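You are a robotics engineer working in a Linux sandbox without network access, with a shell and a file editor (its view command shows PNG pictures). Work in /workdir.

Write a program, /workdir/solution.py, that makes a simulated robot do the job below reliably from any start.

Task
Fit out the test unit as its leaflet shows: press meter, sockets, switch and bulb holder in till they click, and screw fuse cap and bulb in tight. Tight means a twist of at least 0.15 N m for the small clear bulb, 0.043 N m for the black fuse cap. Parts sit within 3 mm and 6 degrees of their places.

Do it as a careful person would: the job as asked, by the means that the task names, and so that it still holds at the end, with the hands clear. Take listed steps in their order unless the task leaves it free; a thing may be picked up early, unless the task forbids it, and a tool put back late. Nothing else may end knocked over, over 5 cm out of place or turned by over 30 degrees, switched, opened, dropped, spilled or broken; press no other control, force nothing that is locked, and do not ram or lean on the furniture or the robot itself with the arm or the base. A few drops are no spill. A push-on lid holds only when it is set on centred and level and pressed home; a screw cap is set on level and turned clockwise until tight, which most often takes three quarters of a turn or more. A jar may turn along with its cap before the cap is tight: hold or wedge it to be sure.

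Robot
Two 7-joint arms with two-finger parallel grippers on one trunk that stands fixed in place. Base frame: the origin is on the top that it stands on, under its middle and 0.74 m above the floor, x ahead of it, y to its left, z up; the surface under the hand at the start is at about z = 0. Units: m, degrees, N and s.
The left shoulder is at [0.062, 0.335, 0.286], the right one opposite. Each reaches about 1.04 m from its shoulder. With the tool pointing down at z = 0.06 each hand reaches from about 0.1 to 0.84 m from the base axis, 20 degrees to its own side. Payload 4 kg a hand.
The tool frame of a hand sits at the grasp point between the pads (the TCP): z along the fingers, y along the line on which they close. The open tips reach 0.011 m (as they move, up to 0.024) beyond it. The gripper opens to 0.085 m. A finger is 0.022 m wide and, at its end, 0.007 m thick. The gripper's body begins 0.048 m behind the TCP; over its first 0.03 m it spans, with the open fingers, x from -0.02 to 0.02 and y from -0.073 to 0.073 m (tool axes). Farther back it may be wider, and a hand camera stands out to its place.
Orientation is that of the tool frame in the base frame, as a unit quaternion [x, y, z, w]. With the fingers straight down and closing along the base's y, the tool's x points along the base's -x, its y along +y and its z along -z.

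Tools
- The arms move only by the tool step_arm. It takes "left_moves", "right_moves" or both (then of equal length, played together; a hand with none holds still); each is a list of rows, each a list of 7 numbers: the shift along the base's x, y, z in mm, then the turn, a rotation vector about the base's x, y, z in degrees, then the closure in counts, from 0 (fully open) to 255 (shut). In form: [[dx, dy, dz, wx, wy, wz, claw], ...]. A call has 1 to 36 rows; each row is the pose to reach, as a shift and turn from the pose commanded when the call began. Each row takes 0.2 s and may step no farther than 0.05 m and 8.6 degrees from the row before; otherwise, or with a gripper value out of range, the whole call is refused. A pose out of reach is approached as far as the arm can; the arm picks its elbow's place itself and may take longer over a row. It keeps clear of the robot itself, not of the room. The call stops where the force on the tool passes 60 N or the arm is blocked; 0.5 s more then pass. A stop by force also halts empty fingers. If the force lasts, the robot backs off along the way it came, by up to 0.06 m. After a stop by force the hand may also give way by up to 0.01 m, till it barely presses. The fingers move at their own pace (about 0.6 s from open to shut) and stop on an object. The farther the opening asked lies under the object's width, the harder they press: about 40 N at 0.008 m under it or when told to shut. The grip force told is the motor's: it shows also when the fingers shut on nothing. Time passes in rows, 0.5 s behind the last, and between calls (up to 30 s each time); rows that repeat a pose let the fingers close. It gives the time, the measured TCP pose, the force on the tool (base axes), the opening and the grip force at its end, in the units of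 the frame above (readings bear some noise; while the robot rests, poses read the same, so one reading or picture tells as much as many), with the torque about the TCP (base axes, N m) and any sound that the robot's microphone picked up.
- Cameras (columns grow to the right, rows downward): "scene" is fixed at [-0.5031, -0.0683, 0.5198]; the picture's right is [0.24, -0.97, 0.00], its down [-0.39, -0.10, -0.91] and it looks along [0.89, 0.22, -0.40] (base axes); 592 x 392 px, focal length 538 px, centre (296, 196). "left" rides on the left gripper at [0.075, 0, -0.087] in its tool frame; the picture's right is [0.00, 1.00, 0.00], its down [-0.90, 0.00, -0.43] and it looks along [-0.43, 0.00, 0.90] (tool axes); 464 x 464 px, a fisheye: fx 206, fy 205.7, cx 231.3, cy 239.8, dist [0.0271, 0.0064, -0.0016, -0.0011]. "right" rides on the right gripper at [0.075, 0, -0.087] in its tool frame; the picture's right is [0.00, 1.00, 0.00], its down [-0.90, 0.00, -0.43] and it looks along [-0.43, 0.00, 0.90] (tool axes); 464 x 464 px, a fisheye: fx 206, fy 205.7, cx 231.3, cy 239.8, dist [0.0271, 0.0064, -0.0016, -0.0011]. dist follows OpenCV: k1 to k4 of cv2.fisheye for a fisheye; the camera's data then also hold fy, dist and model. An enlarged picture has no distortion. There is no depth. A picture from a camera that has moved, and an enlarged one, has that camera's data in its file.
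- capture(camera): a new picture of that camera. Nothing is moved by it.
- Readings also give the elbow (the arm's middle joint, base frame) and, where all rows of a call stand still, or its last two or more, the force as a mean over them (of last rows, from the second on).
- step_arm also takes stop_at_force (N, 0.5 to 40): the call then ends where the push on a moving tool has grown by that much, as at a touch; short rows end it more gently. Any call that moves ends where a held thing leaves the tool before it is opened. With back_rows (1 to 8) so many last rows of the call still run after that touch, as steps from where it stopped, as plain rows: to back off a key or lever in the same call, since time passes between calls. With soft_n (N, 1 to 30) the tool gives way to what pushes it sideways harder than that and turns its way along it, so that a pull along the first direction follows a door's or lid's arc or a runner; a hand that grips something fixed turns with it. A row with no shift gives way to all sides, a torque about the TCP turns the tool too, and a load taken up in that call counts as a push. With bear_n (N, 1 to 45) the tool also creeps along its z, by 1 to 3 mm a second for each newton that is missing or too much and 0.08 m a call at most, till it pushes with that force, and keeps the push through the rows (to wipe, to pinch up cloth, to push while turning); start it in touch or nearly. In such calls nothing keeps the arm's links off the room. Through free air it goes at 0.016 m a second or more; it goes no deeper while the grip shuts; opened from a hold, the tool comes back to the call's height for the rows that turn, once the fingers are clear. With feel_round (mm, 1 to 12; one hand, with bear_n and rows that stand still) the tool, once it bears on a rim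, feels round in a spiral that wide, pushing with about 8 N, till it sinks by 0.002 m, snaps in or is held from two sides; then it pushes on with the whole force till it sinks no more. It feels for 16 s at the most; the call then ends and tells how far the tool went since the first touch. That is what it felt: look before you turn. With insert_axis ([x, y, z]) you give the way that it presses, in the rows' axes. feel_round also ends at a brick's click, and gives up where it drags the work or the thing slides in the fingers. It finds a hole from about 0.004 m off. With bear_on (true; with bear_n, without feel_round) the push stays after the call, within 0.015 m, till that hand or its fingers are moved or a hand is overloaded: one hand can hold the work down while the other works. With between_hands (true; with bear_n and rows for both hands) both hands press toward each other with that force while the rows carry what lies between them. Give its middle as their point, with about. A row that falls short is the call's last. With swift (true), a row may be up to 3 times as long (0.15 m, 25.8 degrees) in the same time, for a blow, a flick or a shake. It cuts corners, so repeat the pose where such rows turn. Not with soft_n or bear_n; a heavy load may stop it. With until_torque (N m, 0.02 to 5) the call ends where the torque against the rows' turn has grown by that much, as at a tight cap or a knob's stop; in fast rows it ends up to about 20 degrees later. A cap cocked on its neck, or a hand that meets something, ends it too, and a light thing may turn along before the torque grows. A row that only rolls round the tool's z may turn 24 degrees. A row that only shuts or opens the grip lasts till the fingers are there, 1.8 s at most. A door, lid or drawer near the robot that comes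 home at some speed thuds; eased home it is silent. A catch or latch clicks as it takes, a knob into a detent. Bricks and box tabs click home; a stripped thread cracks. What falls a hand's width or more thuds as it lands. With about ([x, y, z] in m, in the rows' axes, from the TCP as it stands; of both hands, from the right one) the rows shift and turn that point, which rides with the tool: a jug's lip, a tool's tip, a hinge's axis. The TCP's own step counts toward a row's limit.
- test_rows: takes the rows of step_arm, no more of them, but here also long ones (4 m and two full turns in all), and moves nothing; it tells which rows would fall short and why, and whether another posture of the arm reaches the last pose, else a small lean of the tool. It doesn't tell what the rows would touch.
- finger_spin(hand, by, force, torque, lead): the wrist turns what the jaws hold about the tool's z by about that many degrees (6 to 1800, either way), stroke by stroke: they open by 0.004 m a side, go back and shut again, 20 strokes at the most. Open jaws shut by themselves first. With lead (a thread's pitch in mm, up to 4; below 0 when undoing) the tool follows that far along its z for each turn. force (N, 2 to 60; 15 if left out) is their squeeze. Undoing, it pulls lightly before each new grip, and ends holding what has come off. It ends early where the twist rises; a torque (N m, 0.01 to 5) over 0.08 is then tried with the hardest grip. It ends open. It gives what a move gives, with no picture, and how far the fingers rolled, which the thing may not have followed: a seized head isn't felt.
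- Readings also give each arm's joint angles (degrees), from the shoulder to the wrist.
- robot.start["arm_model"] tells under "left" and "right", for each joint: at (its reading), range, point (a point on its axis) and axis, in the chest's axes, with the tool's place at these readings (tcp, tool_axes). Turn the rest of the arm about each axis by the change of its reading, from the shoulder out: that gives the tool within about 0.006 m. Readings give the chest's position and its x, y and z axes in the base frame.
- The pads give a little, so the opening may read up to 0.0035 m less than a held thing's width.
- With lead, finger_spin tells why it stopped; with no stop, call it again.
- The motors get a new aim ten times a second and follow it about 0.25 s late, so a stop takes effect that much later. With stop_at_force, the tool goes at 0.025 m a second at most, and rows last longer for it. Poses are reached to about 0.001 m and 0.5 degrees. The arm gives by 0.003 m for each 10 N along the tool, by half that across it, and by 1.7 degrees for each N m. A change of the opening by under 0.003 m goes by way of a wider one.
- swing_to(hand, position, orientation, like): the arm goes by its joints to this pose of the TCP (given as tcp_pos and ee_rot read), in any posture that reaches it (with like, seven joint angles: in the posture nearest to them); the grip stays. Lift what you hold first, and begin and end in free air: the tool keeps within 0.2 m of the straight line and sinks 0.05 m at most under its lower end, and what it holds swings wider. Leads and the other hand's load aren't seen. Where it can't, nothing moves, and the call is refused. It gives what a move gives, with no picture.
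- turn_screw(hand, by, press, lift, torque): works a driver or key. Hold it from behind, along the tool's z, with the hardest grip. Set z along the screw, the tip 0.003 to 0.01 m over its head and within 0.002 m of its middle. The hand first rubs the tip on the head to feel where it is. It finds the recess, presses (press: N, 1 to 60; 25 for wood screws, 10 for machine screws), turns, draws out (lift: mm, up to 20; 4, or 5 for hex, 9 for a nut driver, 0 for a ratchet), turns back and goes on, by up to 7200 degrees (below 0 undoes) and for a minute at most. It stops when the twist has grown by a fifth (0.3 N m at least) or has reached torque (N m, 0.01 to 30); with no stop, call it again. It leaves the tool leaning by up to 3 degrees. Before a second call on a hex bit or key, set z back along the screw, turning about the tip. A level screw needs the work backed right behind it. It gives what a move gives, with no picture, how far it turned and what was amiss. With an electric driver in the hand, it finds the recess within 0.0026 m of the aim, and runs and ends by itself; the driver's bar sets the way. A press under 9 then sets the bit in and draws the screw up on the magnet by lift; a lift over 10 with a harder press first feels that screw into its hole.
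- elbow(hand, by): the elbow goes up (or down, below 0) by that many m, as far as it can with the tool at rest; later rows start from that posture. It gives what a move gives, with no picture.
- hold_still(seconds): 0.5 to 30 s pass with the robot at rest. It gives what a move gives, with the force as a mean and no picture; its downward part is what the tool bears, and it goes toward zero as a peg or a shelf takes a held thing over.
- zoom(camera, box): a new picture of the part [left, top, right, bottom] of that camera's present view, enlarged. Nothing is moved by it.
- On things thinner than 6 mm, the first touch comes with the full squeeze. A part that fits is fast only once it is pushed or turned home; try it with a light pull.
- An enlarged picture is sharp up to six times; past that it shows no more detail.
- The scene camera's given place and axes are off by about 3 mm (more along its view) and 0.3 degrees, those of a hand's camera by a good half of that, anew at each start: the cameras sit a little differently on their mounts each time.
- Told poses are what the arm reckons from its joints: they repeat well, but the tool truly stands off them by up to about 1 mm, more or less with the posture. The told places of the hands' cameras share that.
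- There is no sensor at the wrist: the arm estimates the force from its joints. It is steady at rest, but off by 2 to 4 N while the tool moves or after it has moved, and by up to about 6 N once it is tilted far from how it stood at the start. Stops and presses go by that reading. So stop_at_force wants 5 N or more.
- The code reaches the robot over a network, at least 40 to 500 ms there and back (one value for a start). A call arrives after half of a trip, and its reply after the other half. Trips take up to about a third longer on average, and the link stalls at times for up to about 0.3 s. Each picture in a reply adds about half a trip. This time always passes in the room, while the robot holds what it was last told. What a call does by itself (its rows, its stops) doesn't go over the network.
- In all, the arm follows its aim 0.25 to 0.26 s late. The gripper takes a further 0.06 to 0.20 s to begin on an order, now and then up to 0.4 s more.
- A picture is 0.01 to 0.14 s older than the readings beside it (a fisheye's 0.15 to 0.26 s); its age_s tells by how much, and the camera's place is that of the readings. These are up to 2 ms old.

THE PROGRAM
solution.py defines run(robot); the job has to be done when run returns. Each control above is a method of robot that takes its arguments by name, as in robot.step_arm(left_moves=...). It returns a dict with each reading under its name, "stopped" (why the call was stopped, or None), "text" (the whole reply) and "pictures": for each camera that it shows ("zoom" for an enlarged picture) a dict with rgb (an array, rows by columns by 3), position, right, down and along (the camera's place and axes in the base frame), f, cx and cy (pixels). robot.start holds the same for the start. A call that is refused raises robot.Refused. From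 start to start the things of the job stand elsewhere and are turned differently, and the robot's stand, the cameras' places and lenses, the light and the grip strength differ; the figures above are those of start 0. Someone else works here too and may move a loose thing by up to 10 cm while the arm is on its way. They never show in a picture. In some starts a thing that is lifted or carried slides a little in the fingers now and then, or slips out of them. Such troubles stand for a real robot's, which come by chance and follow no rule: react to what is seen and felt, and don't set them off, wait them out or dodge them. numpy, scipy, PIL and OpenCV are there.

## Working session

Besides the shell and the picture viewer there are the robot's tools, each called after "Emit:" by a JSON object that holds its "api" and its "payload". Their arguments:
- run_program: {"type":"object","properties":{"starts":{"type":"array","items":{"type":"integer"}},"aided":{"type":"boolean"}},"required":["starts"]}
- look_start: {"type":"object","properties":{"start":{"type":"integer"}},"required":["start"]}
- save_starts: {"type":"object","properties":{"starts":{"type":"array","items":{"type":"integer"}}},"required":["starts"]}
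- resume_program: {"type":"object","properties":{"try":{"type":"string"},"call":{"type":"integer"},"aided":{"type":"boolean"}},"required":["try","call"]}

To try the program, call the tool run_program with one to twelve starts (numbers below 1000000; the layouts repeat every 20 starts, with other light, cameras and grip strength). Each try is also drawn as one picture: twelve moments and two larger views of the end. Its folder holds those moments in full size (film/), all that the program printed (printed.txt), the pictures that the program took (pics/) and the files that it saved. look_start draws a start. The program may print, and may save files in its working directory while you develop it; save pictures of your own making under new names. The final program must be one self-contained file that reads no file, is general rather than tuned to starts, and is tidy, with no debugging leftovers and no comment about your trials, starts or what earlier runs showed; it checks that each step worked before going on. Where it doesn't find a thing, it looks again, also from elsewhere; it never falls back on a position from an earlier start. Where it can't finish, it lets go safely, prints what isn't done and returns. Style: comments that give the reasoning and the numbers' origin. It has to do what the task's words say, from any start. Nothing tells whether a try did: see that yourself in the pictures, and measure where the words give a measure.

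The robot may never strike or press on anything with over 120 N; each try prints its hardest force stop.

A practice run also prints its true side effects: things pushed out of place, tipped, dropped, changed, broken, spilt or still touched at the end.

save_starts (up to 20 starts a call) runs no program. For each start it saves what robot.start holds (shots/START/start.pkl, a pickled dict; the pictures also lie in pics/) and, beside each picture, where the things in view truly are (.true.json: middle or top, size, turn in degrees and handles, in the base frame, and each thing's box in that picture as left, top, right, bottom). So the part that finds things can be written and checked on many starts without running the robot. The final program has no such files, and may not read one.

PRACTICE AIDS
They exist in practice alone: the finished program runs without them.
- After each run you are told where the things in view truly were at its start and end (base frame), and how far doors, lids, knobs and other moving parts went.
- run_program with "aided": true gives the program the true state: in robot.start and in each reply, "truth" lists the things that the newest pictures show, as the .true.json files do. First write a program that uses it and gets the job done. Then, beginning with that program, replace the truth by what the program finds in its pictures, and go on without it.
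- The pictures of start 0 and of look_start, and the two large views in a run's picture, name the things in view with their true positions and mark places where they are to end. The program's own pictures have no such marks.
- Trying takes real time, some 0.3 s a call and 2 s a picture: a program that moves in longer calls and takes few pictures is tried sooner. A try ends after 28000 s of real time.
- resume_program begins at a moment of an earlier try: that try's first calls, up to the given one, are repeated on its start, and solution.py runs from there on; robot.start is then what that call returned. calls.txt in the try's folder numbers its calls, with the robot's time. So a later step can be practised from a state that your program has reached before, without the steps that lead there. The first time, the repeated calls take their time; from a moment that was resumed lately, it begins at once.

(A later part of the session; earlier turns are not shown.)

Emit:
{"api": "run_program", "payload": {"starts": [152,159,154,145,153,156,148,155,158,147,143,140], "aided": true}}

```text
start 152: the program ran to its end; ended at 808 s after 329 calls; force stops 0; side effects: none; picture: runs/020_start152/film.png
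truly, at the start (base frame, m): panel meter middle [0.544, 0.302, 0.015], turned 107.0 degrees; black socket module middle [0.275, 0.307, 0.015], turned 96.0 degrees; white socket module middle [0.326, 0.367, 0.015], turned -166.0 degrees; red switch module middle [0.142, 0.204, 0.013], turned -16.0 degrees; black fuse cap middle [0.108, -0.203, 0.017], turned 50.0 degrees; white bulb holder middle [0.211, 0.181, 0.019], turned -58.0 degrees; small clear bulb middle [0.135, -0.01, 0.037], turned 147.0 degrees; test unit leaflet middle [0.474, -0.097, 0.133], turned -136.0 degrees; bulb stand middle [0.21, -0.101, 0.013], turned -135.0 degrees
truly, at the end (base frame, m): panel meter middle [0.39, 0.116, 0.051], turned -135.0 degrees; black socket module middle [0.352, 0.174, 0.051], turned 45.0 degrees; white socket module middle [0.311, 0.133, 0.051], turned -135.0 degrees; red switch module middle [0.276, 0.098, 0.055], turned 46.0 degrees; black fuse cap middle [0.248, 0.07, 0.057], turned -87.0 degrees; white bulb holder middle [0.311, 0.04, 0.063], turned -135.0 degrees; small clear bulb middle [0.311, 0.04, 0.097], turned -165.0 degrees; test unit leaflet middle [0.474, -0.097, 0.133], turned -136.0 degrees; bulb stand middle [0.21, -0.101, 0.013], turned -135.0 degrees
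meter: the hand was stopped on its way (stopped in row 7 (left hand): the held thing left the tool; the commanded pose is now the measured one)
meter: the hand was stopped on its way (stopped in row 12 (left hand): the held thing left the tool; the commanded pose is now the measured one)
All parts are fitted.

start 159: the program ran to its end; ended at 1428 s after 585 calls; force stops 0; side effects: none; picture: runs/020_start159/film.png
truly, at the start (base frame, m): panel meter middle [0.156, 0.147, 0.015], turned 116.0 degrees; black socket module middle [0.227, 0.289, 0.015], turned 148.0 degrees; white socket module middle [0.474, 0.289, 0.015], turned 62.0 degrees; red switch module middle [0.095, -0.029, 0.013], turned -63.0 degrees; black fuse cap middle [0.128, -0.243, 0.017], turned 128.0 degrees; white bulb holder middle [0.275, -0.083, 0.019], turned 113.0 degrees; small clear bulb middle [0.246, -0.283, 0.037], turned -83.0 degrees; test unit leaflet middle [0.455, -0.121, 0.133], turned -136.0 degrees; bulb stand middle [0.175, -0.136, 0.013], turned -135.0 degrees
truly, at the end (base frame, m): panel meter middle [0.355, 0.081, 0.051], turned -135.0 degrees; black socket module middle [0.317, 0.139, 0.051], turned -134.0 degrees; white socket module middle [0.276, 0.098, 0.051], turned 45.0 degrees; red switch module middle [0.241, 0.062, 0.055], turned -135.0 degrees; black fuse cap middle [0.213, 0.035, 0.057], turned -20.0 degrees; white bulb holder middle [0.276, 0.004, 0.063], turned 135.0 degrees; small clear bulb middle [0.276, 0.004, 0.097], turned 22.0 degrees; test unit leaflet middle [0.455, -0.121, 0.133], turned -136.0 degrees
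switch: it is no longer where it was seen
bulb: it doesn't show in its seat
bulb: it was not found
bulb: it was not found
bulb: it was not found
bulb: it was not found
bulb: it was not found
Stopping: the bulb could not be fitted
Not fitted: bulb

start 154: the program ran to its end; ended at 753 s after 310 calls; force stops 0; side effects: none; picture: runs/020_start154/film.png
truly, at the start (base frame, m): panel meter middle [0.117, 0.076, 0.015], turned 164.0 degrees; black socket module middle [0.415, 0.126, 0.015], turned -85.0 degrees; white socket module middle [0.314, -0.079, 0.015], turned 160.0 degrees; red switch module middle [0.064, -0.052, 0.013], turned -167.0 degrees; black fuse cap middle [0.244, 0.216, 0.017], turned 153.0 degrees; white bulb holder middle [-0.061, -0.146, 0.019], turned -75.0 degrees; small clear bulb middle [0.13, -0.071, 0.037], turned 148.0 degrees; test unit leaflet middle [0.435, -0.15, 0.133], turned -135.0 degrees; bulb stand middle [0.139, -0.172, 0.013], turned -135.0 degrees
truly, at the end (base frame, m): panel meter middle [0.32, 0.045, 0.051], turned -135.0 degrees; black socket module middle [0.281, 0.103, 0.051], turned -135.0 degrees; white socket module middle [0.24, 0.062, 0.051], turned -135.0 degrees; red switch module middle [0.205, 0.027, 0.055], turned -135.0 degrees; black fuse cap middle [0.177, -0.001, 0.057], turned 153.0 degrees; white bulb holder middle [0.24, -0.031, 0.063], turned 45.0 degrees; small clear bulb middle [0.24, -0.031, 0.097], turned 180.0 degrees; test unit leaflet middle [0.435, -0.15, 0.133], turned -135.0 degrees
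meter: it is no longer where it was seen
bulb holder: it didn't go into its hole
All parts are fitted.

start 145: the program ran to its end; ended at 900 s after 374 calls; force stops 0; side effects: none; picture: runs/020_start145/film.png
truly, at the start (base frame, m): panel meter middle [0.409, 0.279, 0.015], turned -118.0 degrees; black socket module middle [0.272, 0.326, 0.015], turned -109.0 degrees; white socket module middle [0.237, 0.26, 0.015], turned -103.0 degrees; red switch module middle [0.456, 0.089, 0.013], turned 140.0 degrees; black fuse cap middle [0.24, 0.077, 0.017], turned -46.0 degrees; white bulb holder middle [0.464, -0.261, 0.019], turned -134.0 degrees; small clear bulb middle [0.406, -0.046, 0.019], turned -99.0 degrees; bulb stand middle [0.42, -0.123, 0.013], turned -90.0 degrees; test unit leaflet middle [0.597, 0.053, 0.133], turned -86.0 degrees
truly, at the end (base frame, m): panel meter middle [0.394, 0.158, 0.051], turned -90.0 degrees; black socket module middle [0.326, 0.172, 0.051], turned -90.0 degrees; white socket module middle [0.326, 0.114, 0.051], turned -90.0 degrees; red switch module middle [0.326, 0.064, 0.055], turned -90.0 degrees; black fuse cap middle [0.326, 0.025, 0.057], turned -74.0 degrees; white bulb holder middle [0.392, 0.048, 0.063], turned -90.0 degrees; small clear bulb middle [0.392, 0.048, 0.097], turned -9.0 degrees; test unit leaflet middle [0.597, 0.053, 0.133], turned -86.0 degrees; bulb stand middle [0.419, -0.124, 0.013], turned -91.0 degrees
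switch: the hand was stopped on its way (stopped in row 7 (right hand): the held thing left the tool; the commanded pose is now the measured one)
switch: it has slid in the fingers
bulb: it slipped out of the fingers
All parts are fitted.

start 153: the program ran to its end; ended at 659 s after 258 calls; force stops 0; side effects: none; picture: runs/020_start153/film.png
truly, at the start (base frame, m): panel meter middle [0.249, 0.239, 0.015], turned -23.0 degrees; black socket module middle [0.72, 0.259, 0.015], turned 151.0 degrees; white socket module middle [0.487, 0.303, 0.015], turned 100.0 degrees; red switch module middle [0.18, 0.093, 0.013], turned 35.0 degrees; black fuse cap middle [0.226, 0.049, 0.017], turned -119.0 degrees; white bulb holder middle [0.165, 0.163, 0.019], turned -117.0 degrees; small clear bulb middle [0.344, -0.012, 0.037], turned 168.0 degrees; test unit leaflet middle [0.537, -0.03, 0.133], turned -134.0 degrees; bulb stand middle [0.245, -0.066, 0.013], turned -135.0 degrees
truly, at the end (base frame, m): panel meter middle [0.426, 0.151, 0.051], turned -135.0 degrees; black socket module middle [0.387, 0.209, 0.051], turned 45.0 degrees; white socket module middle [0.346, 0.168, 0.051], turned 45.0 degrees; red switch module middle [0.311, 0.133, 0.055], turned 45.0 degrees; black fuse cap middle [0.284, 0.105, 0.057], turned -59.0 degrees; white bulb holder middle [0.346, 0.075, 0.063], turned -135.0 degrees; small clear bulb middle [0.346, 0.075, 0.097], turned 170.0 degrees; test unit leaflet middle [0.537, -0.03, 0.133], turned -134.0 degrees; bulb stand middle [0.245, -0.066, 0.013], turned -135.0 degrees
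meter: it is no longer where it was seen
All parts are fitted.

start 156: the program ran to its end; ended at 644 s after 230 calls; force stops 0; side effects: none; picture: runs/020_start156/film.png
truly, at the start (base frame, m): panel meter middle [0.491, 0.274, 0.015], turned -150.0 degrees; black socket module middle [0.59, 0.336, 0.015], turned -33.0 degrees; white socket module middle [0.278, 0.243, 0.015], turned 64.0 degrees; red switch module middle [0.11, 0.165, 0.013], turned 152.0 degrees; black fuse cap middle [0.085, -0.069, 0.017], turned -69.0 degrees; white bulb holder middle [0.216, 0.193, 0.019], turned -13.0 degrees; small clear bulb middle [0.157, -0.002, 0.037], turned 40.0 degrees; test unit leaflet middle [0.562, -0.007, 0.133], turned -132.0 degrees; bulb stand middle [0.21, -0.101, 0.013], turned -135.0 degrees
truly, at the end (base frame, m): panel meter middle [0.39, 0.116, 0.051], turned -135.0 degrees; black socket module middle [0.352, 0.174, 0.051], turned -135.0 degrees; white socket module middle [0.311, 0.133, 0.051], turned 45.0 degrees; red switch module middle [0.276, 0.098, 0.055], turned 45.0 degrees; black fuse cap middle [0.248, 0.07, 0.057], turned -96.0 degrees; white bulb holder middle [0.311, 0.04, 0.063], turned -45.0 degrees; small clear bulb middle [0.311, 0.04, 0.097], turned -4.0 degrees; test unit leaflet middle [0.562, -0.007, 0.133], turned -132.0 degrees; bulb stand middle [0.21, -0.101, 0.013], turned -135.0 degrees
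All parts are fitted.

start 148: the program ran to its end; ended at 662 s after 263 calls; force stops 0; side effects: none; picture: runs/020_start148/film.png
truly, at the start (base frame, m): panel meter middle [0.381, 0.441, 0.015], turned 171.0 degrees; black socket module middle [0.266, 0.276, 0.015], turned -2.0 degrees; white socket module middle [0.171, 0.242, 0.015], turned -57.0 degrees; red switch module middle [0.525, -0.087, 0.013], turned 80.0 degrees; black fuse cap middle [0.354, -0.003, 0.017], turned 111.0 degrees; white bulb holder middle [0.209, 0.022, 0.019], turned 5.0 degrees; small clear bulb middle [0.321, 0.071, 0.037], turned 163.0 degrees; bulb stand middle [0.42, -0.023, 0.013], turned -90.0 degrees; test unit leaflet middle [0.573, 0.209, 0.133], turned -92.0 degrees
truly, at the end (base frame, m): panel meter middle [0.394, 0.258, 0.051], turned -90.0 degrees; black socket module middle [0.326, 0.272, 0.051], turned 90.0 degrees; white socket module middle [0.326, 0.214, 0.051], turned -90.0 degrees; red switch module middle [0.326, 0.164, 0.055], turned 89.0 degrees; black fuse cap middle [0.326, 0.125, 0.057], turned 79.0 degrees; white bulb holder middle [0.392, 0.148, 0.063], turned 0.0 degrees; small clear bulb middle [0.392, 0.148, 0.097], turned 134.0 degrees; bulb stand middle [0.42, -0.023, 0.013], turned -90.0 degrees; test unit leaflet middle [0.573, 0.209, 0.133], turned -92.0 degrees
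meter: it is no longer where it was seen
All parts are fitted.

start 155: the program ran to its end; ended at 708 s after 284 calls; force stops 0; side effects: none; picture: runs/020_start155/film.png
truly, at the start (base frame, m): panel meter middle [0.539, 0.172, 0.015], turned 26.0 degrees; black socket module middle [0.26, 0.303, 0.015], turned 12.0 degrees; white socket module middle [0.317, -0.056, 0.015], turned 74.0 degrees; red switch module middle [0.186, -0.295, 0.013], turned 11.0 degrees; black fuse cap middle [0.243, -0.091, 0.017], turned 147.0 degrees; white bulb holder middle [0.122, 0.082, 0.019], turned -45.0 degrees; small clear bulb middle [0.078, -0.106, 0.037], turned 99.0 degrees; test unit leaflet middle [0.465, -0.106, 0.133], turned -136.0 degrees; bulb stand middle [0.175, -0.136, 0.013], turned -135.0 degrees
truly, at the end (base frame, m): panel meter middle [0.355, 0.081, 0.051], turned -135.0 degrees; black socket module middle [0.317, 0.139, 0.051], turned 45.0 degrees; white socket module middle [0.276, 0.098, 0.051], turned -135.0 degrees; red switch module middle [0.24, 0.062, 0.055], turned -135.0 degrees; black fuse cap middle [0.213, 0.035, 0.057], turned 147.0 degrees; white bulb holder middle [0.276, 0.004, 0.063], turned -45.0 degrees; small clear bulb middle [0.276, 0.004, 0.097], turned 132.0 degrees; test unit leaflet middle [0.465, -0.106, 0.133], turned -136.0 degrees
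black socket: it is no longer where it was seen
All parts are fitted.

start 158: the program ran to its end; ended at 1024 s after 382 calls; force stops 0; side effects: none; picture: runs/020_start158/film.png
truly, at the start (base frame, m): panel meter middle [0.476, 0.443, 0.015], turned 113.0 degrees; black socket module middle [0.407, 0.363, 0.015], turned -140.0 degrees; white socket module middle [0.301, 0.322, 0.015], turned -51.0 degrees; red switch module middle [0.045, 0.097, 0.013], turned -98.0 degrees; black fuse cap middle [0.202, 0.227, 0.017], turned 85.0 degrees; white bulb holder middle [0.109, 0.126, 0.019], turned -172.0 degrees; small clear bulb middle [0.379, 0.079, 0.037], turned -30.0 degrees; test unit leaflet middle [0.501, 0.003, 0.133], turned -135.0 degrees; bulb stand middle [0.21, -0.03, 0.013], turned -135.0 degrees
truly, at the end (base frame, m): panel meter middle [0.39, 0.187, 0.051], turned -135.0 degrees; black socket module middle [0.352, 0.245, 0.051], turned -135.0 degrees; white socket module middle [0.311, 0.204, 0.051], turned 45.0 degrees; red switch module middle [0.276, 0.168, 0.055], turned -135.0 degrees; black fuse cap middle [0.248, 0.141, 0.057], turned 40.0 degrees; white bulb holder middle [0.311, 0.11, 0.063], turned 135.0 degrees; small clear bulb middle [0.311, 0.11, 0.097], turned -163.0 degrees; test unit leaflet middle [0.501, 0.003, 0.133], turned -135.0 degrees; bulb stand middle [0.21, -0.03, 0.013], turned -135.0 degrees
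white socket: the hand was stopped on its way (stopped in row 10 (right hand): the held thing left the tool; the commanded pose is now the measured one)
white socket: it is no longer where it was seen
white socket: the fingers didn't close on it
All parts are fitted.

start 147: the program ran to its end; ended at 669 s after 273 calls; force stops 0; side effects: none; picture: runs/020_start147/film.png
truly, at the start (base frame, m): panel meter middle [0.365, 0.388, 0.015], turned 100.0 degrees; black socket module middle [0.251, 0.253, 0.015], turned -27.0 degrees; white socket module middle [0.529, 0.404, 0.015], turned 172.0 degrees; red switch module middle [0.082, -0.027, 0.013], turned -166.0 degrees; black fuse cap middle [0.157, 0.069, 0.017], turned 138.0 degrees; white bulb holder middle [0.217, 0.024, 0.019], turned 161.0 degrees; small clear bulb middle [0.11, 0.135, 0.037], turned -137.0 degrees; test unit leaflet middle [0.466, 0.003, 0.133], turned -140.0 degrees; bulb stand middle [0.175, -0.066, 0.013], turned -135.0 degrees
truly, at the end (base frame, m): panel meter middle [0.355, 0.151, 0.051], turned -135.0 degrees; black socket module middle [0.317, 0.209, 0.051], turned -135.0 degrees; white socket module middle [0.276, 0.168, 0.051], turned 45.0 degrees; red switch module middle [0.241, 0.133, 0.055], turned -135.0 degrees; black fuse cap middle [0.213, 0.105, 0.057], turned -162.0 degrees; white bulb holder middle [0.276, 0.075, 0.063], turned -134.0 degrees; small clear bulb middle [0.276, 0.075, 0.097], turned -166.0 degrees; test unit leaflet middle [0.466, 0.003, 0.133], turned -140.0 degrees; bulb stand middle [0.175, -0.066, 0.013], turned -135.0 degrees
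All parts are fitted.

start 143: the program ran to its end; ended at 823 s after 332 calls; force stops 0; side effects: none; picture: runs/020_start143/film.png
truly, at the start (base frame, m): panel meter middle [0.424, 0.505, 0.015], turned -103.0 degrees; black socket module middle [0.511, 0.266, 0.015], turned 56.0 degrees; white socket module middle [0.599, 0.332, 0.015], turned -113.0 degrees; red switch module middle [0.077, 0.07, 0.013], turned 110.0 degrees; black fuse cap middle [0.272, 0.031, 0.017], turned 95.0 degrees; white bulb holder middle [0.097, 0.202, 0.019], turned -85.0 degrees; small clear bulb middle [0.125, 0.125, 0.037], turned -70.0 degrees; test unit leaflet middle [0.506, 0.016, 0.133], turned -134.0 degrees; bulb stand middle [0.21, -0.03, 0.013], turned -135.0 degrees
truly, at the end (base frame, m): panel meter middle [0.39, 0.187, 0.051], turned -135.0 degrees; black socket module middle [0.352, 0.245, 0.051], turned 45.0 degrees; white socket module middle [0.311, 0.204, 0.051], turned -134.0 degrees; red switch module middle [0.276, 0.168, 0.055], turned -135.0 degrees; black fuse cap middle [0.248, 0.141, 0.057], turned 173.0 degrees; white bulb holder middle [0.311, 0.11, 0.063], turned -44.0 degrees; small clear bulb middle [0.311, 0.11, 0.097], turned -84.0 degrees; test unit leaflet middle [0.506, 0.016, 0.133], turned -134.0 degrees; bulb stand middle [0.21, -0.03, 0.013], turned -135.0 degrees
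bulb holder: it slipped out of the fingers
All parts are fitted.

start 140: the program ran to its end; ended at 660 s after 270 calls; force stops 0; side effects: none; picture: runs/020_start140/film.png
truly, at the start (base frame, m): panel meter middle [0.497, 0.392, 0.015], turned -175.0 degrees; black socket module middle [0.2, 0.288, 0.015], turned -51.0 degrees; white socket module middle [0.45, 0.286, 0.015], turned -108.0 degrees; red switch module middle [0.187, 0.059, 0.013], turned 111.0 degrees; black fuse cap middle [0.206, -0.162, 0.017], turned -82.0 degrees; white bulb holder middle [0.15, 0.22, 0.019], turned -45.0 degrees; small clear bulb middle [0.104, 0.074, 0.037], turned 65.0 degrees; test unit leaflet middle [0.457, -0.015, 0.133], turned -134.0 degrees; bulb stand middle [0.21, -0.03, 0.013], turned -135.0 degrees
truly, at the end (base frame, m): panel meter middle [0.39, 0.187, 0.051], turned -135.0 degrees; black socket module middle [0.352, 0.245, 0.051], turned 45.0 degrees; white socket module middle [0.311, 0.204, 0.051], turned -135.0 degrees; red switch module middle [0.276, 0.168, 0.055], turned 45.0 degrees; black fuse cap middle [0.248, 0.141, 0.057], turned -19.0 degrees; white bulb holder middle [0.311, 0.11, 0.063], turned -46.0 degrees; small clear bulb middle [0.311, 0.11, 0.097], turned 35.0 degrees; test unit leaflet middle [0.457, -0.015, 0.133], turned -134.0 degrees; bulb stand middle [0.21, -0.03, 0.013], turned -135.0 degrees
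white socket: it is no longer where it was seen
All parts are fitted.
```

```bash
cd /workdir; cat dev/lg.sh; grep -n "SETBACK\|MOVE" runs/020_start159/log.txt | cut -c1-200; grep -n "SETBACK\|MOVE" runs/020_start154/log.txt | cut -c1-200
```

```text
#!/bin/bash
# lg.sh run from to : log lines between call numbers
awk -v a=$2 -v b=$3 '$1>=a && $1<=b' /workdir/runs/$1/log.txt | sed -E "s/ (left|right) joints allow[^]]*\]//; s/step_arm //; s/\{'stop_at_force': ([0-9]+)\}/sf\1/; s/ +/ /g; s/\[ /[/g; s/\. / /g; s/\.0([],])/\1/g" | cut -c1-${4:-190}
23:21 t63 MOVE meter right -> unit [355.6, 80.6, 39.7, -134.7, 0.0, 0.1] grasp 0.0 w 55/66 src 1.3 tgt 1.5 [0.0, -0.0, 42.3, -90.0, 0.1, -0.0]
49:45 t103 MOVE black socket right -> unit [317.7, 139.5, 40.4, -134.8, 0.0, -0.2] grasp 0.0 w 35/46 src 1.2 tgt 1.4 [-0.0, -0.0, 45.4, -90.0, 0.0, -0.0]
73:67 t135 MOVE white socket left -> unit [277.0, 99.5, 41.4, 45.2, -0.1, 0.3] grasp 0.0 w 35/46 src 1.1 tgt 1.6 [-0.0, -0.0, 45.4, -90.0, 0.0, 0.0]
99:91 t174 MOVE switch left -> table [480.0, 275.0, 0.0, 180.0, 0.0, 0.0] grasp 1.3 w 25/36 src 1.3 tgt 1.0 [-7.3, 0.0, 38.7, 180.0, 20.1, -0.0]
106:97 t189 SETBACK it is no longer where it was seen
119:107 t205 MOVE switch left -> unit [239.0, 60.8, 45.7, 44.8, -0.1, -0.1] grasp 0.0 w 25/36 src 1.4 tgt 1.8 [-0.0, 0.0, 39.9, 180.0, 0.0, -0.0]
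143:129 t236 MOVE fuse cap left -> stand [197.3, -116.2, 5.9, -44.8, -0.0, -0.1] grasp 1.3 w 17/28 src 1.6 tgt 4.5 [6.5, 1.7, 45.7, 15.0, 20.0, -0.0]
166:150 t268 MOVE fuse cap left -> unit [212.2, 34.4, 42.0, -119.9, -0.2, -0.1] grasp 0.0 w 17/28 src 3.9 tgt 2.0 [0.0, 0.0, 46.9, 60.0, 0.0, -0.0]
214:196 t425 MOVE bulb holder left -> unit [276.4, 2.7, 48.3, 45.0, 0.0, -0.0] grasp 0.0 w 39/50 src 1.1 tgt 1.2 [-0.0, -0.0, 41.3, -105.0, 0.0, -0.0]
240:220 t472 MOVE bulb left -> stand [157.2, -154.6, 4.2, 89.8, 0.1, 0.1] grasp 0.7 w 45/56 src 2.2 tgt 1.2 [-1.4, -1.4, 63.0, -135.0, 10.0, -0.0]
264:242 t516 MOVE bulb left -> unit [275.4, 2.8, 72.2, 105.0, 0.1, 0.1] grasp 0.0 w 45/56 src 1.2 tgt 1.2 [-0.0, -0.0, 63.2, -165.0, 0.1, -0.0]
318:293 t704 SETBACK it doesn't show in its seat
367:327 t785 SETBACK it was not found
440:383 t916 SETBACK it was not found
530:451 t1090 SETBACK it was not found
629:524 t1271 SETBACK it was not found
707:583 t1423 SETBACK it was not found
708:583 t1423 SETBACK the bulb could not be fitted
24:22 t76 MOVE meter right -> unit [319.9, 45.8, 40.4, -134.9, 0.1, -0.1] grasp 0.0 w 55/66 src 2.4 tgt 1.5 [0.0, -0.0, 42.3, -90.0, 0.1, 0.0]
31:28 t90 SETBACK it is no longer where it was seen
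42:36 t100 MOVE meter right -> unit [319.9, 45.8, 40.4, -134.9, 0.1, -0.1] grasp 0.0 w 43/54 src 3.4 tgt 1.1 [-0.0, -0.0, 44.4, 180.0, 0.1, -0.0]
65:57 t136 MOVE black socket right -> unit [281.6, 104.5, 40.6, 45.0, -0.2, -0.0] grasp 0.0 w 39/50 src 1.1 tgt 1.2 [-0.0, -0.0, 44.8, -0.0, -0.0, -0.0]
89:79 t167 MOVE white socket right -> unit [240.3, 63.7, 39.5, -134.9, 0.1, -0.0] grasp 0.0 w 39/50 src 2.4 tgt 1.3 [-0.0, 0.0, 44.8, 180.0, 0.0, -0.0]
111:99 t201 MOVE switch left -> table [450.0, 140.0, 0.0, -150.0, 0.0, 0.0] grasp 7.3 w 30/41 src 2.0 tgt 1.0 [-5.3, 4.8, 38.4, 137.4, 20.0, -0.1]
135:122 t244 MOVE switch left -> unit [204.8, 27.5, 46.0, 45.2, -0.0, 0.1] grasp 0.0 w 19/30 src 1.1 tgt 1.7 [0.0, -0.0, 40.3, -90.0, 0.0, 0.0]
158:143 t274 MOVE fuse cap right -> unit [176.7, -0.8, 42.2, 0.2, 0.0, -0.1] grasp 0.0 w 17/28 src 1.1 tgt 1.6 [0.0, 0.0, 46.9, 75.0, 0.0, -0.0]
205:188 t424 MOVE bulb holder left -> table [540.0, 275.0, 0.0, 150.0, 0.0, 0.0] grasp 0.7 w 39/50 src 2.3 tgt 1.2 [2.5, -0.0, 41.1, 180.0, -10.0, -0.0]
233:214 t481 MOVE bulb holder left -> unit [241.1, -31.4, 48.5, 45.2, 0.1, 0.5] grasp 0.0 w 39/50 src 1.0 tgt 1.2 [0.0, 0.0, 41.3, -90.0, -0.0, 0.0]
247:227 t512 SETBACK it didn't go into its hole
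262:240 t532 MOVE bulb holder left -> unit [239.9, -31.5, 49.1, -44.9, -0.0, -0.1] grasp 0.0 w 39/50 src 1.0 tgt 1.2 [-0.0, -0.0, 41.3, -0.0, -0.0, -0.0]
287:263 t564 MOVE bulb left -> unit [239.8, -31.6, 70.6, 30.3, -0.0, 0.1] grasp 0.0 w 45/56 src 1.3 tgt 1.2 [0.0, 0.0, 63.2, -90.0, -0.0, 0.0]
```

```bash
cd /workdir; dev/lg.sh 020_start159 242 330 210
```

```text
242 t516 scan puzzles [] missing []
242 t516 MOVE bulb left -> unit [275.4, 2.8, 72.2, 105, 0.1, 0.1] grasp 0.0 w 45/56 src 1.2 tgt 1.2 [-0, -0, 63.2, -165, 0.1, -0]
243 t523  l 7 [156.2 -153.5 157.2] F [0.4 -1.6 -2 ] w 56.1 0.0 q [79 33 1 90 0 57 -2]
244 t523 refine bulb True 0.73 [1.3 0.5 -0.3 0 0.1 0 ] true[0 0 1.] tilt 0
245 t528  l 19 sf7 [157.2 -153 65.8] F [-0.6 -0.8 -0.4] w 55.8 0.1 q [79 41 0 96 0 43 -2]
246 t528 refine bulb True 0.69 [-0.2 0.2 0.4 0 -0.1 0.1] true[1 -0 0.] tilt 0
247 t529  l 2 [157.8 -152.8 66.3] F [-0.4 -1.5 -0.2] w 43.9 10.3 q [78 41 0 96 0 44 -2]
248 t532  l 10 [157.8 -153.2 157 ] F [-1.2 -0.1 -0.5] w 43.9 10.4 q [78 33 -1 90 0 57 -2]
249 t534  l 7 [275.4 2.8 225.8] F [-0.3 -3.1 -0.4] w 43.9 10.4 q [61 16 6 103 -2 61 6]
250 t534 held [0.4 0.5 -0.4 0.1 0.4 0 ] True [226, 0.73, 225, 0.73, 225, 0.73, 225, 0.73, 225, 0.73] true[1 -0 -1.] tilt 0
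251 t534 refine unit True 0.68 [-0.1 -0.4 -0.4 -0 0 -0 ] 
252 t537  l 8 [275.8 3.2 150.4] F [-0.5 -1.4 -0.4] w 43.9 10.1 q [60 23 5 110 -3 48 8]
253 t540  l 16 sf7 [276 4 133.5] F [-0.7 1.3 1.3] w 43.9 11.2 q [61 24 7 112 -5 45 9] stopped in row 15 (left hand): the force on the tool changed by as much as was asked; the commanded pose now l
254 t546  finger_spin l {'by': 60, 'force': 15, 'torque': 0.3, 'lead': 3.63} [276.2 3.1 132.9] F [-2.7 -0.4 -1.2] w 64.3 0.0 q [43 26 -17 111 10 45 54] fingers rolled: 60.0 strokes: 1
255 t548  l 2 [276.2 3.1 132.8] F [-2.6 -0.5 -1 ] w 55.8 0.0 q [43 26 -17 111 10 45 54]
256 t552  l 22 [276.4 2.8 132.7] F [-0.4 0.6 0.4] w 55.8 0.0 q [64 25 10 112 -7 45 -39]
257 t554  l 2 [276.6 3 132.6] F [-0.2 -1 -1 ] w 55.8 0.0 q [67 25 15 112 -10 45 -46]
258 t562  finger_spin l {'by': 120, 'force': 15, 'torque': 0.3, 'lead': 3.63} [275.9 3.7 131.6] F [1.2 0.4 0 ] w 64.3 0.2 q [37 27 -26 111 16 45 48] fingers rolled: 120.0 strokes: 2
259 t567  l 22 [276.2 3.5 131.9] F [-1.5 -1.9 2.2] w 55.1 0.0 q [57 25 2 111 -2 44 -40]
260 t568  l 3 [275.6 2.9 131.7] F [0.7 -0.7 0.5] w 55.1 0.1 q [60 24 5 112 -4 44 -52]
261 t576  finger_spin l {'by': 120, 'force': 15, 'torque': 0.3, 'lead': 3.63} [275.9 4.4 130.9] F [-1.9 0.4 1 ] w 64.3 0.0 q [33 28 -31 111 19 46 45] fingers rolled: 120.0 strokes: 2
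262 t581  l 22 [276.1 2.6 130.8] F [-0.2 -0.7 0 ] w 55.1 0.0 q [54 25 -3 111 1 44 -43]
263 t582  l 3 [276.8 2.8 130.9] F [0.2 -0.2 -0.5] w 55.1 0.0 q [56 25 1 112 -1 44 -55]
264 t590  finger_spin l {'by': 120, 'force': 15, 'torque': 0.3, 'lead': 3.63} [275.7 3.2 130.1] F [0.2 -2 -0.6] w 64.3 0.1 q [32 29 -33 111 21 46 43] fingers rolled: 120.0 strokes: 2
265 t595  l 22 [275.1 3.2 130.6] F [-1.6 -1.4 -0.7] w 56.4 0.1 q [53 25 -4 112 2 43 -48]
266 t596  l 2 [275.9 3.3 130 ] F [-2.8 -1 -1.2] w 56.4 0.1 q [55 25 -1 112 0 44 -56]
267 t604  finger_spin l {'by': 120, 'force': 15, 'torque': 0.3, 'lead': 3.63} [276.3 4.3 128.7] F [-0.8 -1.4 -0.7] w 64.3 0.0 q [32 29 -34 111 22 46 43] fingers rolled: 120.0 strokes: 2
268 t610  l 22 [275.9 2.8 129.5] F [-0.4 0.5 0 ] w 55.8 0.0 q [52 25 -6 111 2 44 -44]
269 t611  l 3 [275.7 2.6 129.3] F [0.3 0.7 -0.6] w 55.8 0.0 q [55 25 -2 111 0 44 -56]
270 t619  finger_spin l {'by': 120, 'force': 15, 'torque': 0.3, 'lead': 3.63} [276 4.3 128.1] F [-0.7 -1.5 0.1] w 64.3 0.0 q [32 29 -34 111 22 46 43] fingers rolled: 120.0 strokes: 2
271 t624  l 22 [276.2 2.6 128.5] F [-0.6 -1.1 -0.4] w 55.8 0.0 q [52 25 -6 112 2 43 -44]
272 t625  l 3 [276.3 3.1 128.5] F [-3.2 -1.8 0.8] w 55.1 0.0 q [54 25 -2 112 0 44 -56]
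273 t633  finger_spin l {'by': 120, 'force': 15, 'torque': 0.3, 'lead': 3.63} [276 4 127.7] F [-1 0 -1.2] w 64.3 0.0 q [31 30 -34 111 22 46 42] fingers rolled: 120.0 strokes: 2
274 t638  l 22 [275.5 2.4 127.8] F [-0.7 0 0.4] w 55.1 0.0 q [53 25 -4 112 2 43 -48]
275 t639  l 2 [276 3.5 127.4] F [-1.2 0.7 1.3] w 55.1 0.0 q [55 25 -2 112 0 43 -56]
276 t647  finger_spin l {'by': 120, 'force': 15, 'torque': 0.3, 'lead': 3.63} [276 4.3 126.3] F [1.3 0.6 -0.6] w 64.3 0.1 q [32 30 -34 111 22 46 42] fingers rolled: 120.0 strokes: 2
277 t652  l 22 [276.4 3.1 126.5] F [-0.2 -2.3 -1.6] w 55.1 0.1 q [52 25 -6 112 3 43 -44]
278 t654  l 3 [276.1 2.6 127.4] F [0.6 -2.2 -0.2] w 55.8 0.1 q [54 25 -2 112 0 43 -56]
279 t662  finger_spin l {'by': 120, 'force': 15, 'torque': 0.3, 'lead': 3.63} [275.9 4.1 125.8] F [0.2 -1.4 -1.5] w 64.3 0.1 q [31 30 -34 111 22 46 42] fingers rolled: 120.0 strokes: 2
280 t667  l 22 [276.2 3.2 126.1] F [-1.3 -1.1 0 ] w 56.4 0.1 q [52 26 -6 112 3 43 -45]
281 t668  l 3 [276.6 3.2 126.1] F [-0.3 -0.4 1.2] w 56.4 0.1 q [54 25 -2 112 0 43 -56]
282 t683  finger_spin l {'by': 120, 'force': 15, 'torque': 0.3, 'lead': 3.63} [276.5 3.9 125.7] F [-0.7 -1.9 0.5] w 63.9 0.1 q [51 26 -7 112 4 43 -41] fingers rolled: 41.0 strokes: 2 stopped: the twist at the w
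283 t684  l 4 [276.3 3.5 125.4] F [0.5 -1.8 -0.3] w 56.1 0.1 q [54 25 -2 112 0 43 -56]
284 t696  finger_spin l {'by': 120, 'force': 15, 'torque': 0.3, 'lead': 3.63} [276.4 4 125.7] F [-0.8 -1.2 -0.6] w 65.3 0.0 q [53 26 -4 112 2 43 -49] fingers rolled: 2.0 strokes: 2 stopped: the twist at the wri
285 t699  l 10 [276.3 4.3 225.8] F [-2.3 -1.2 -1.3] w 56.1 0.2 q [52 17 -5 103 1 61 -49]
286 t699 refine unit True 0.86 [1 0.1 0.2 -0 -0.1 -0 ] 
287 t699 refine bulb False 0.38 [0 0 0 0 0 0.] true[-0 1 -1.] tilt 0
287 t699 look at [276 3 113.]
288 t701  l 6 [381.4 108.6 273.7] F [0 -1.3 -0.3] w 56.1 0.1 q [30 13 -5 98 1 69 5]
289 t701 refine unit True 0.82 [1.6 1.3 -0.2 0.1 -0 0.1] 
290 t701 refine bulb True 0.62 [-2.6 -0.6 -0.5 -0.1 0.1 0 ] true[1 1 -0.] tilt 0
290 t701 look at [278 4 112.]
291 t704  l 9 [421.9 -34.5 272.7] F [-0.9 -0.2 -0.2] w 56.1 0.0 q [35 31 -18 73 9 78 48]
292 t704 refine unit True 0.82 [-2.5 -1 -0.2 0 0.1 -0 ] 
293 t704 refine bulb False 0.41 [0 0 0 0 0 0.] true[0 1 -1.] tilt 0
293 t704 SETBACK it doesn't show in its seat
293 t704 look at [276 3 102.]
294 t708  l 11 [246 -198.8 211 ] F [-1.7 -1.4 -0.2] w 56.1 0.0 q [70 39 0 69 0 73 -51]
295 t708 rec 1 [276 3 98.] bulb 0.13 [248 -47 67 165 77 -0.] true[63 41 22.] tilt 0
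295 t708 look at [276 4 20.]
296 t712  l 5 [227.5 -88.5 263.9] F [-1.1 0.4 -1.4] w 56.1 0.1 q [67 22 -1 88 0 71 -48]
298 t712 rec 1 [370 30 15.] bulb 0.04 [379 -71 67 30 77 -0.] true[-135 57 22.] tilt 0
298 t712 scan puzzles [] missing ['bulb']
298 t712 look at [301 282 10.]
299 t718  l 11 [357.5 193.2 254.8] F [-1.1 -1.9 -0.2] w 56.1 0.1 q [41 6 19 111 -2 64 -61]
301 t718 rec 1 [338 117 72.] bulb 0.09 [323 193 67 -140 77 0.] true[-19 -166 22.] tilt 0
302 t718 rec 1 [303 117 72.] bulb 0.02 [386 149 68 144 77 -0.] true[-80 -166 21.] tilt 0
302 t718 scan puzzles [] missing ['bulb']
302 t718 look at [-1 143 10.]
303 t731  l 11 [427.4 72.9 330.7] F [-1.7 -0.8 -2.2] w 56.1 0.0 q [42 19 10 79 -3 82 2]
304 t734  swing_to l [306 351.6 876.4] F [1.5 0.5 0 ] w 56.1 0.0 q [-4 -12 0 22 0 105 0]
305 t737  swing_to r [347.7 13.3 330.2] F [-0.5 0.1 -1 ] w 45.9 0.0 q [50 19 0 79 0 82 0]
306 t740  r 10 [101.8 146.4 253.4] F [-0.1 -0.8 0.4] w 45.9 0.1 q [75 27 -16 83 8 72 8]
307 t740 scan puzzles [] missing ['bulb']
307 t740 look at [-81 -141 10.]
308 t744  r 10 [349.2 13.6 330.4] F [-1.9 -0.4 -0.8] w 45.9 0.0 q [49 19 -1 78 0 83 0]
309 t747  swing_to r [218.9 -140.7 876.1] F [-1.8 -2.1 -0.3] w 45.9 0.1 q [49 -12 1 22 -2 105 0]
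310 t751  swing_to l [427.2 73 330.2] F [-2.1 0.2 -0.7] w 56.1 0.0 q [35 19 0 79 0 82 0]
311 t754  l 12 [135.9 -106.2 275.8] F [-2.3 0.6 -1.8] w 56.1 0.0 q [64 22 -23 87 9 73 7]
312 t756  l 5 [15.2 -181.3 254.2] F [-2.1 0.2 0.6] w 56.1 0.1 q [78 33 -29 75 16 76 13]
313 t756 scan puzzles [] missing ['bulb']
313 t756 look at [93 464 10.]
314 t760  l 12 [306.7 -1.3 202.5] F [-1.4 -2.3 0.3] w 56.1 0.1 q [42 22 -14 101 6 58 19]
315 t763  l 12 [427.6 72.7 180.4] F [-1.7 -1 -1.3] w 56.1 0.1 q [38 26 5 98 -3 56 -24]
316 t766  l 12 [350.7 268.3 192.8] F [-1.8 -1.6 0.2] w 56.1 0.0 q [35 7 26 123 -4 50 -72]
317 t769  l 11 [230.6 574.3 212.3] F [0.6 -1.7 0.5] w 56.1 0.1 q [0 8 62 122 -8 55 -53]
318 t769 scan puzzles [] missing ['bulb']
318 t769 look at [642 381 10.]
319 t773  l 12 [564.8 450.6 253.8] F [-0.7 -2.1 -1 ] w 56.1 0.0 q [5 33 32 75 -17 77 -13]
320 t774  elbow l {'by': 0.026822282148135403} [564.5 450.7 254.6] F [-0.5 -1.3 -0.6] w 56.1 0.1 q [3 32 30 75 -16 76 -14] left hand out of reach, approached as far as the arm can: row 1
321 t774 scan puzzles [] missing ['bulb']
321 t774 look at [730 85 10.]
322 t778  l 11 [653.1 154.1 253.5] F [-0.8 -0.3 -0.9] w 56.1 0.0 q [26 47 25 47 -18 89 -47]
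323 t778 scan puzzles [] missing ['bulb']
323 t778 look at [80 -500 10.]
323 t778 look at [-35 367 10.]
323 t778 look at [309 -362 10.]
324 t782  l 12 [461 -51.4 254.4] F [-1.1 1.3 -0.7] w 56.1 0.1 q [47 36 6 66 -4 78 6]
325 t785  l 12 [268.6 -256.6 255.2] F [-0.1 0.6 -0.2] w 56.1 0.1 q [66 48 -14 44 10 89 58]
326 t785  l 1 [252.7 -272.9 253.9] F [0.6 0.1 0.3] w 56.1 0.0 q [67 50 -15 40 12 91 63]
327 t785 scan puzzles [] missing ['bulb']
327 t785 look at [-17 -493 10.]
327 t785 look at [100 -580 10.]
327 t785 look at [25 -400 10.]
327 t785 SETBACK it was not found
327 t785 look at [276 4 20.]
328 t792  l 12 [358.7 67.8 264.7] F [-1.2 -1.8 -0.2] w 56.1 0.0 q [43 14 3 98 -1 68 20]
330 t792 rec 1 [339 106 72.] bulb 0.05 [319 182 67 -138 77 0.] true[-16 -154 22.] tilt 0
330 t792 scan puzzles [] missing ['bulb']
330 t792 look at [122 177 10.]
```

```bash
cd /workdir; dev/lg.sh 020_start154 208 262 230
```

```text
208 t476  l 2 [538.3 276.6 42 ] F [-1.1 0.4 1.7] w 49.9 0.1 q [16 40 18 108 -33 30 56]
209 t478  l 7 [538.8 276.2 101.2] F [-0.5 2 -0.5] w 49.9 0.0 q [19 34 22 106 -27 38 50]
209 t478 look at [540 275 25.]
210 t480  l 9 [510.2 74.3 125.9] F [0.2 2.4 0.5] w 49.6 0.1 q [47 40 30 88 -22 58 8]
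211 t481  elbow l {'by': 0.02939254030590121} [510.5 74.8 126.1] F [0.3 0.9 -1.1] w 49.9 0.1 q [44 40 24 88 -18 57 5] left hand out of reach, approached as far as the arm can: row 1
212 t481 rec 1 [540 275 20.] bulb holder 0.93 [539 276 -0 59 -0 0.] true[2 -0 -1.] tilt 0
213 t481 refine bulb holder True 0.95 [-0.1 0 -0 0 0 0 ] true[2 -0 -1.] tilt 0
214 t481 scan puzzles [] missing []
214 t481 MOVE bulb holder left -> unit [241.1, -31.4, 48.5, 45.2, 0.1, 0.5] grasp 0.0 w 39/50 src 1.0 tgt 1.2 [0, 0, 41.3, -90, -0, 0]
215 t486  l 9 [537.9 277 100.7] F [0.3 0.8 1.1] w 49.6 0.1 q [20 37 21 97 -17 49 39]
216 t486 refine bulb holder True 0.99 [1.4 -1.3 1.1 -0.1 -0.1 0.5] true[1 1 -2.] tilt 0
217 t490  l 12 sf7 [539.6 275.7 42.3] F [1.8 1.9 -1.9] w 49.6 0.0 q [18 43 18 99 -19 41 40]
218 t490 refine bulb holder True 0.90 [-0.4 0.3 -0.4 -0 0.1 0 ] true[1 0 -2.] tilt 0
219 t492  l 2 [539.5 275.8 42.2] F [1.1 2.1 -0.9] w 38.9 34.9 q [18 43 18 99 -19 41 40]
220 t493  l 6 [538.9 275.4 101.9] F [1 1.8 -3 ] w 38.4 32.9 q [19 37 20 96 -16 49 38]
221 t496  l 12 [320.3 50.3 144.4] F [-1.1 2.1 0.2] w 38.4 33.2 q [60 22 17 113 -9 46 3]
222 t498  l 4 [240.8 -31.9 149.4] F [1.7 1.8 -3 ] w 38.4 32.5 q [74 25 15 108 -8 49 -10]
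223 t498 held [-0.2 0.5 -0.8 -0.1 0.6 0.3] True [207, 0.71, 206, 0.7, 39, 0.12, 208, 0.71, 209, 0.71] true[2 0 -2.] tilt 0
224 t498 refine unit True 0.66 [-0.9 -0.5 0.3 -0.4 -0.3 -0 ] 
225 t500  l 5 [240.4 -31.1 103.1] F [-0.5 1 -0.7] w 38.4 33.5 q [72 29 13 111 -10 41 -8]
226 t502  l 14 sf7 [240.3 -31.5 97.9] F [0.2 0.8 -0.6] w 38.4 32.9 q [72 30 13 112 -10 40 -8] stopped in row 7 (left hand): the force on the tool changed by as much as was asked; the commanded pose now li
227 t512  l 4 {'bear_n': 8, 'feel_round': 3, 'insert_axis': [0, 0, -1]} [239.5 -29.7 96.4] F [-0.9 -0.4 0 ] w 38.4 33.3 q [72 29 13 113 -12 38 -11] the left tool went since the first touch: [-0.0009, 0.0018, -0.0015] stopped in ro
227 t512 SETBACK it didn't go into its hole
228 t513  l 6 [239.8 -29 150.1] F [0.3 0.9 -2.3] w 38.4 34.1 q [73 24 14 110 -9 48 -14]
229 t516  l 12 [480.5 214.8 133.9] F [-0.6 0.4 -1.9] w 38.4 32.9 q [32 30 25 103 -17 50 9]
230 t518  l 4 [540.3 276 101.4] F [0.8 2.1 -0.7] w 38.4 33.6 q [23 39 27 96 -21 51 12]
231 t519  elbow l {'by': 0.02769541680628413} [540 276 100.9] F [0.8 1 -0.6] w 38.4 33.1 q [20 38 21 96 -17 50 8] left hand out of reach, approached as far as the arm can: row 1
232 t519 held [0.5 -0.2 0.9 -0 0.5 1.8] True [193, 0.66, 202, 0.69, 202, 0.69, 202, 0.69, 202, 0.69] true[1 0 -1.] tilt 1
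233 t521  l 5 [540 274.8 56.3] F [1.2 1.9 0.8] w 38.4 33.2 q [19 42 20 97 -19 45 8]
234 t526  l 17 sf7 [540.2 274.6 42.2] F [1.4 2.8 0.7] w 38.4 33.3 q [18 44 19 97 -19 43 8] stopped in row 17 (left hand): the force on the tool changed by as much as was asked; the commanded pose now l
235 t527  l 2 [540.2 274.6 42.1] F [1.7 2.9 0.8] w 49.6 0.0 q [18 44 19 98 -19 43 8]
236 t529  l 6 [540.3 274.7 100.6] F [-1.1 2.1 -1.3] w 49.6 0.1 q [20 38 21 95 -17 51 6]
236 t529 look at [540 275 25.]
237 t532  l 9 [580.2 474.9 126.3] F [1.1 0.8 -1 ] w 49.6 0.0 q [-3 42 21 82 -16 60 28]
238 t532 rec 1 [540 275 20.] bulb holder 0.93 [540 274 -0 -5 -0 0.] true[0 1 -1.] tilt 0
239 t532 refine bulb holder True 0.93 [0.1 0.5 0.4 -0 0 -0.1] true[0 1 -1.] tilt 0
240 t532 scan puzzles [] missing []
240 t532 MOVE bulb holder left -> unit [239.9, -31.5, 49.1, -44.9, -0, -0.1] grasp 0.0 w 39/50 src 1.0 tgt 1.2 [-0, -0, 41.3, -0, -0, -0]
241 t537  l 9 [540.8 273.6 101.7] F [0.2 2.2 0.6] w 49.6 0.1 q [19 38 19 96 -15 49 12]
242 t537 refine bulb holder True 0.94 [-1.4 0.2 0.3 -0.1 -0.1 -0.4] true[2 1 -1.] tilt 0
243 t540  l 12 sf7 [539.4 274.1 41.7] F [0.8 1.3 -1.6] w 49.6 0.0 q [17 43 17 99 -17 41 14]
244 t540 refine bulb holder True 0.84 [0.4 0.2 -0.1 0.1 0 -0.1] true[1 0 -1.] tilt 0
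245 t542  l 2 [539.4 274.1 41.7] F [1.2 0.8 0.1] w 38.9 34.9 q [17 43 17 99 -17 41 14]
246 t544  l 6 [539.7 273.8 102.1] F [-0.1 1.2 -2.1] w 38.9 34.4 q [19 37 18 96 -14 49 12]
247 t547  l 12 [319.5 50.1 144.6] F [1 2.4 -1.7] w 38.9 34.9 q [54 22 10 113 -6 45 -6]
248 t549  l 4 [239.4 -31.8 149.8] F [1.2 2.5 -1.7] w 38.9 34.6 q [67 24 5 108 -3 48 -15]
249 t549 held [-0 0.3 0.3 0 0.5 -0.2] True [229, 0.73, 235, 0.75, 233, 0.74, 233, 0.74, 233, 0.74] true[1 0 -1.] tilt 0
250 t549 refine unit True 0.65 [0.1 -0 -0.1 -0 0 -0 ] 
251 t551  l 5 [240.8 -31.1 103.2] F [1.7 1.4 -0.5] w 38.9 34.3 q [68 29 6 111 -5 41 -14]
252 t554  l 14 sf7 [240.8 -31.5 97.3] F [-0.1 1.8 -1.7] w 38.9 34.8 q [68 30 6 111 -5 40 -14] stopped in row 8 (left hand): the force on the tool changed by as much as was asked; the commanded pose now li
253 t556  l 4 {'bear_n': 8, 'feel_round': 3, 'insert_axis': [0, 0, -1]} [239.5 -30.7 85.6] F [-0.5 1.3 -0.5] w 38.9 34.1 q [67 31 6 112 -5 38 -13] the left tool went since the first touch: [-0.0005, 0.0003, -0.0008] heard: snap st
254 t559  l 19 sf18 [239.5 -30.7 85.6] F [0.8 1.8 -2.1] w 38.9 34.3 q [67 31 6 112 -5 38 -14] stopped in row 10 (left hand): the force on the tool changed by as much as was asked; the commanded pose now l
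255 t560  l 2 [239.5 -30.7 85.6] F [0.8 0.8 -0.5] w 49.6 0.1 q [67 31 6 112 -5 38 -14]
256 t562  l 7 [239.2 -30.8 150.9] F [0.6 0.4 -2.1] w 49.9 0.0 q [68 24 6 108 -4 49 -15]
257 t562 refine unit True 0.82 [0.2 0 0.3 0 -0 0 ] 
258 t562 refine bulb holder True 0.98 [-0.6 0.7 -0.8 0.1 -0.1 0 ] true[0 -0 -1.] tilt 0
258 t562 look at [129 -72 42.]
259 t564  l 3 [321.8 -5.4 142.2] F [0 -0.9 -1 ] w 49.6 0.1 q [54 27 3 104 -2 49 10]
260 t564 rec 1 [129 -72 37.] bulb 0.88 [129 -72 -0 1 -0 -0.] true[1 1 0.] tilt 0
261 t564 refine unit True 0.86 [-0.6 0.2 -1.3 0.2 -0.1 0.2] 
262 t564 refine bulb True 0.86 [-1 0.1 0.2 0 0 0.2] true[2 1 -0.] tilt 0
```

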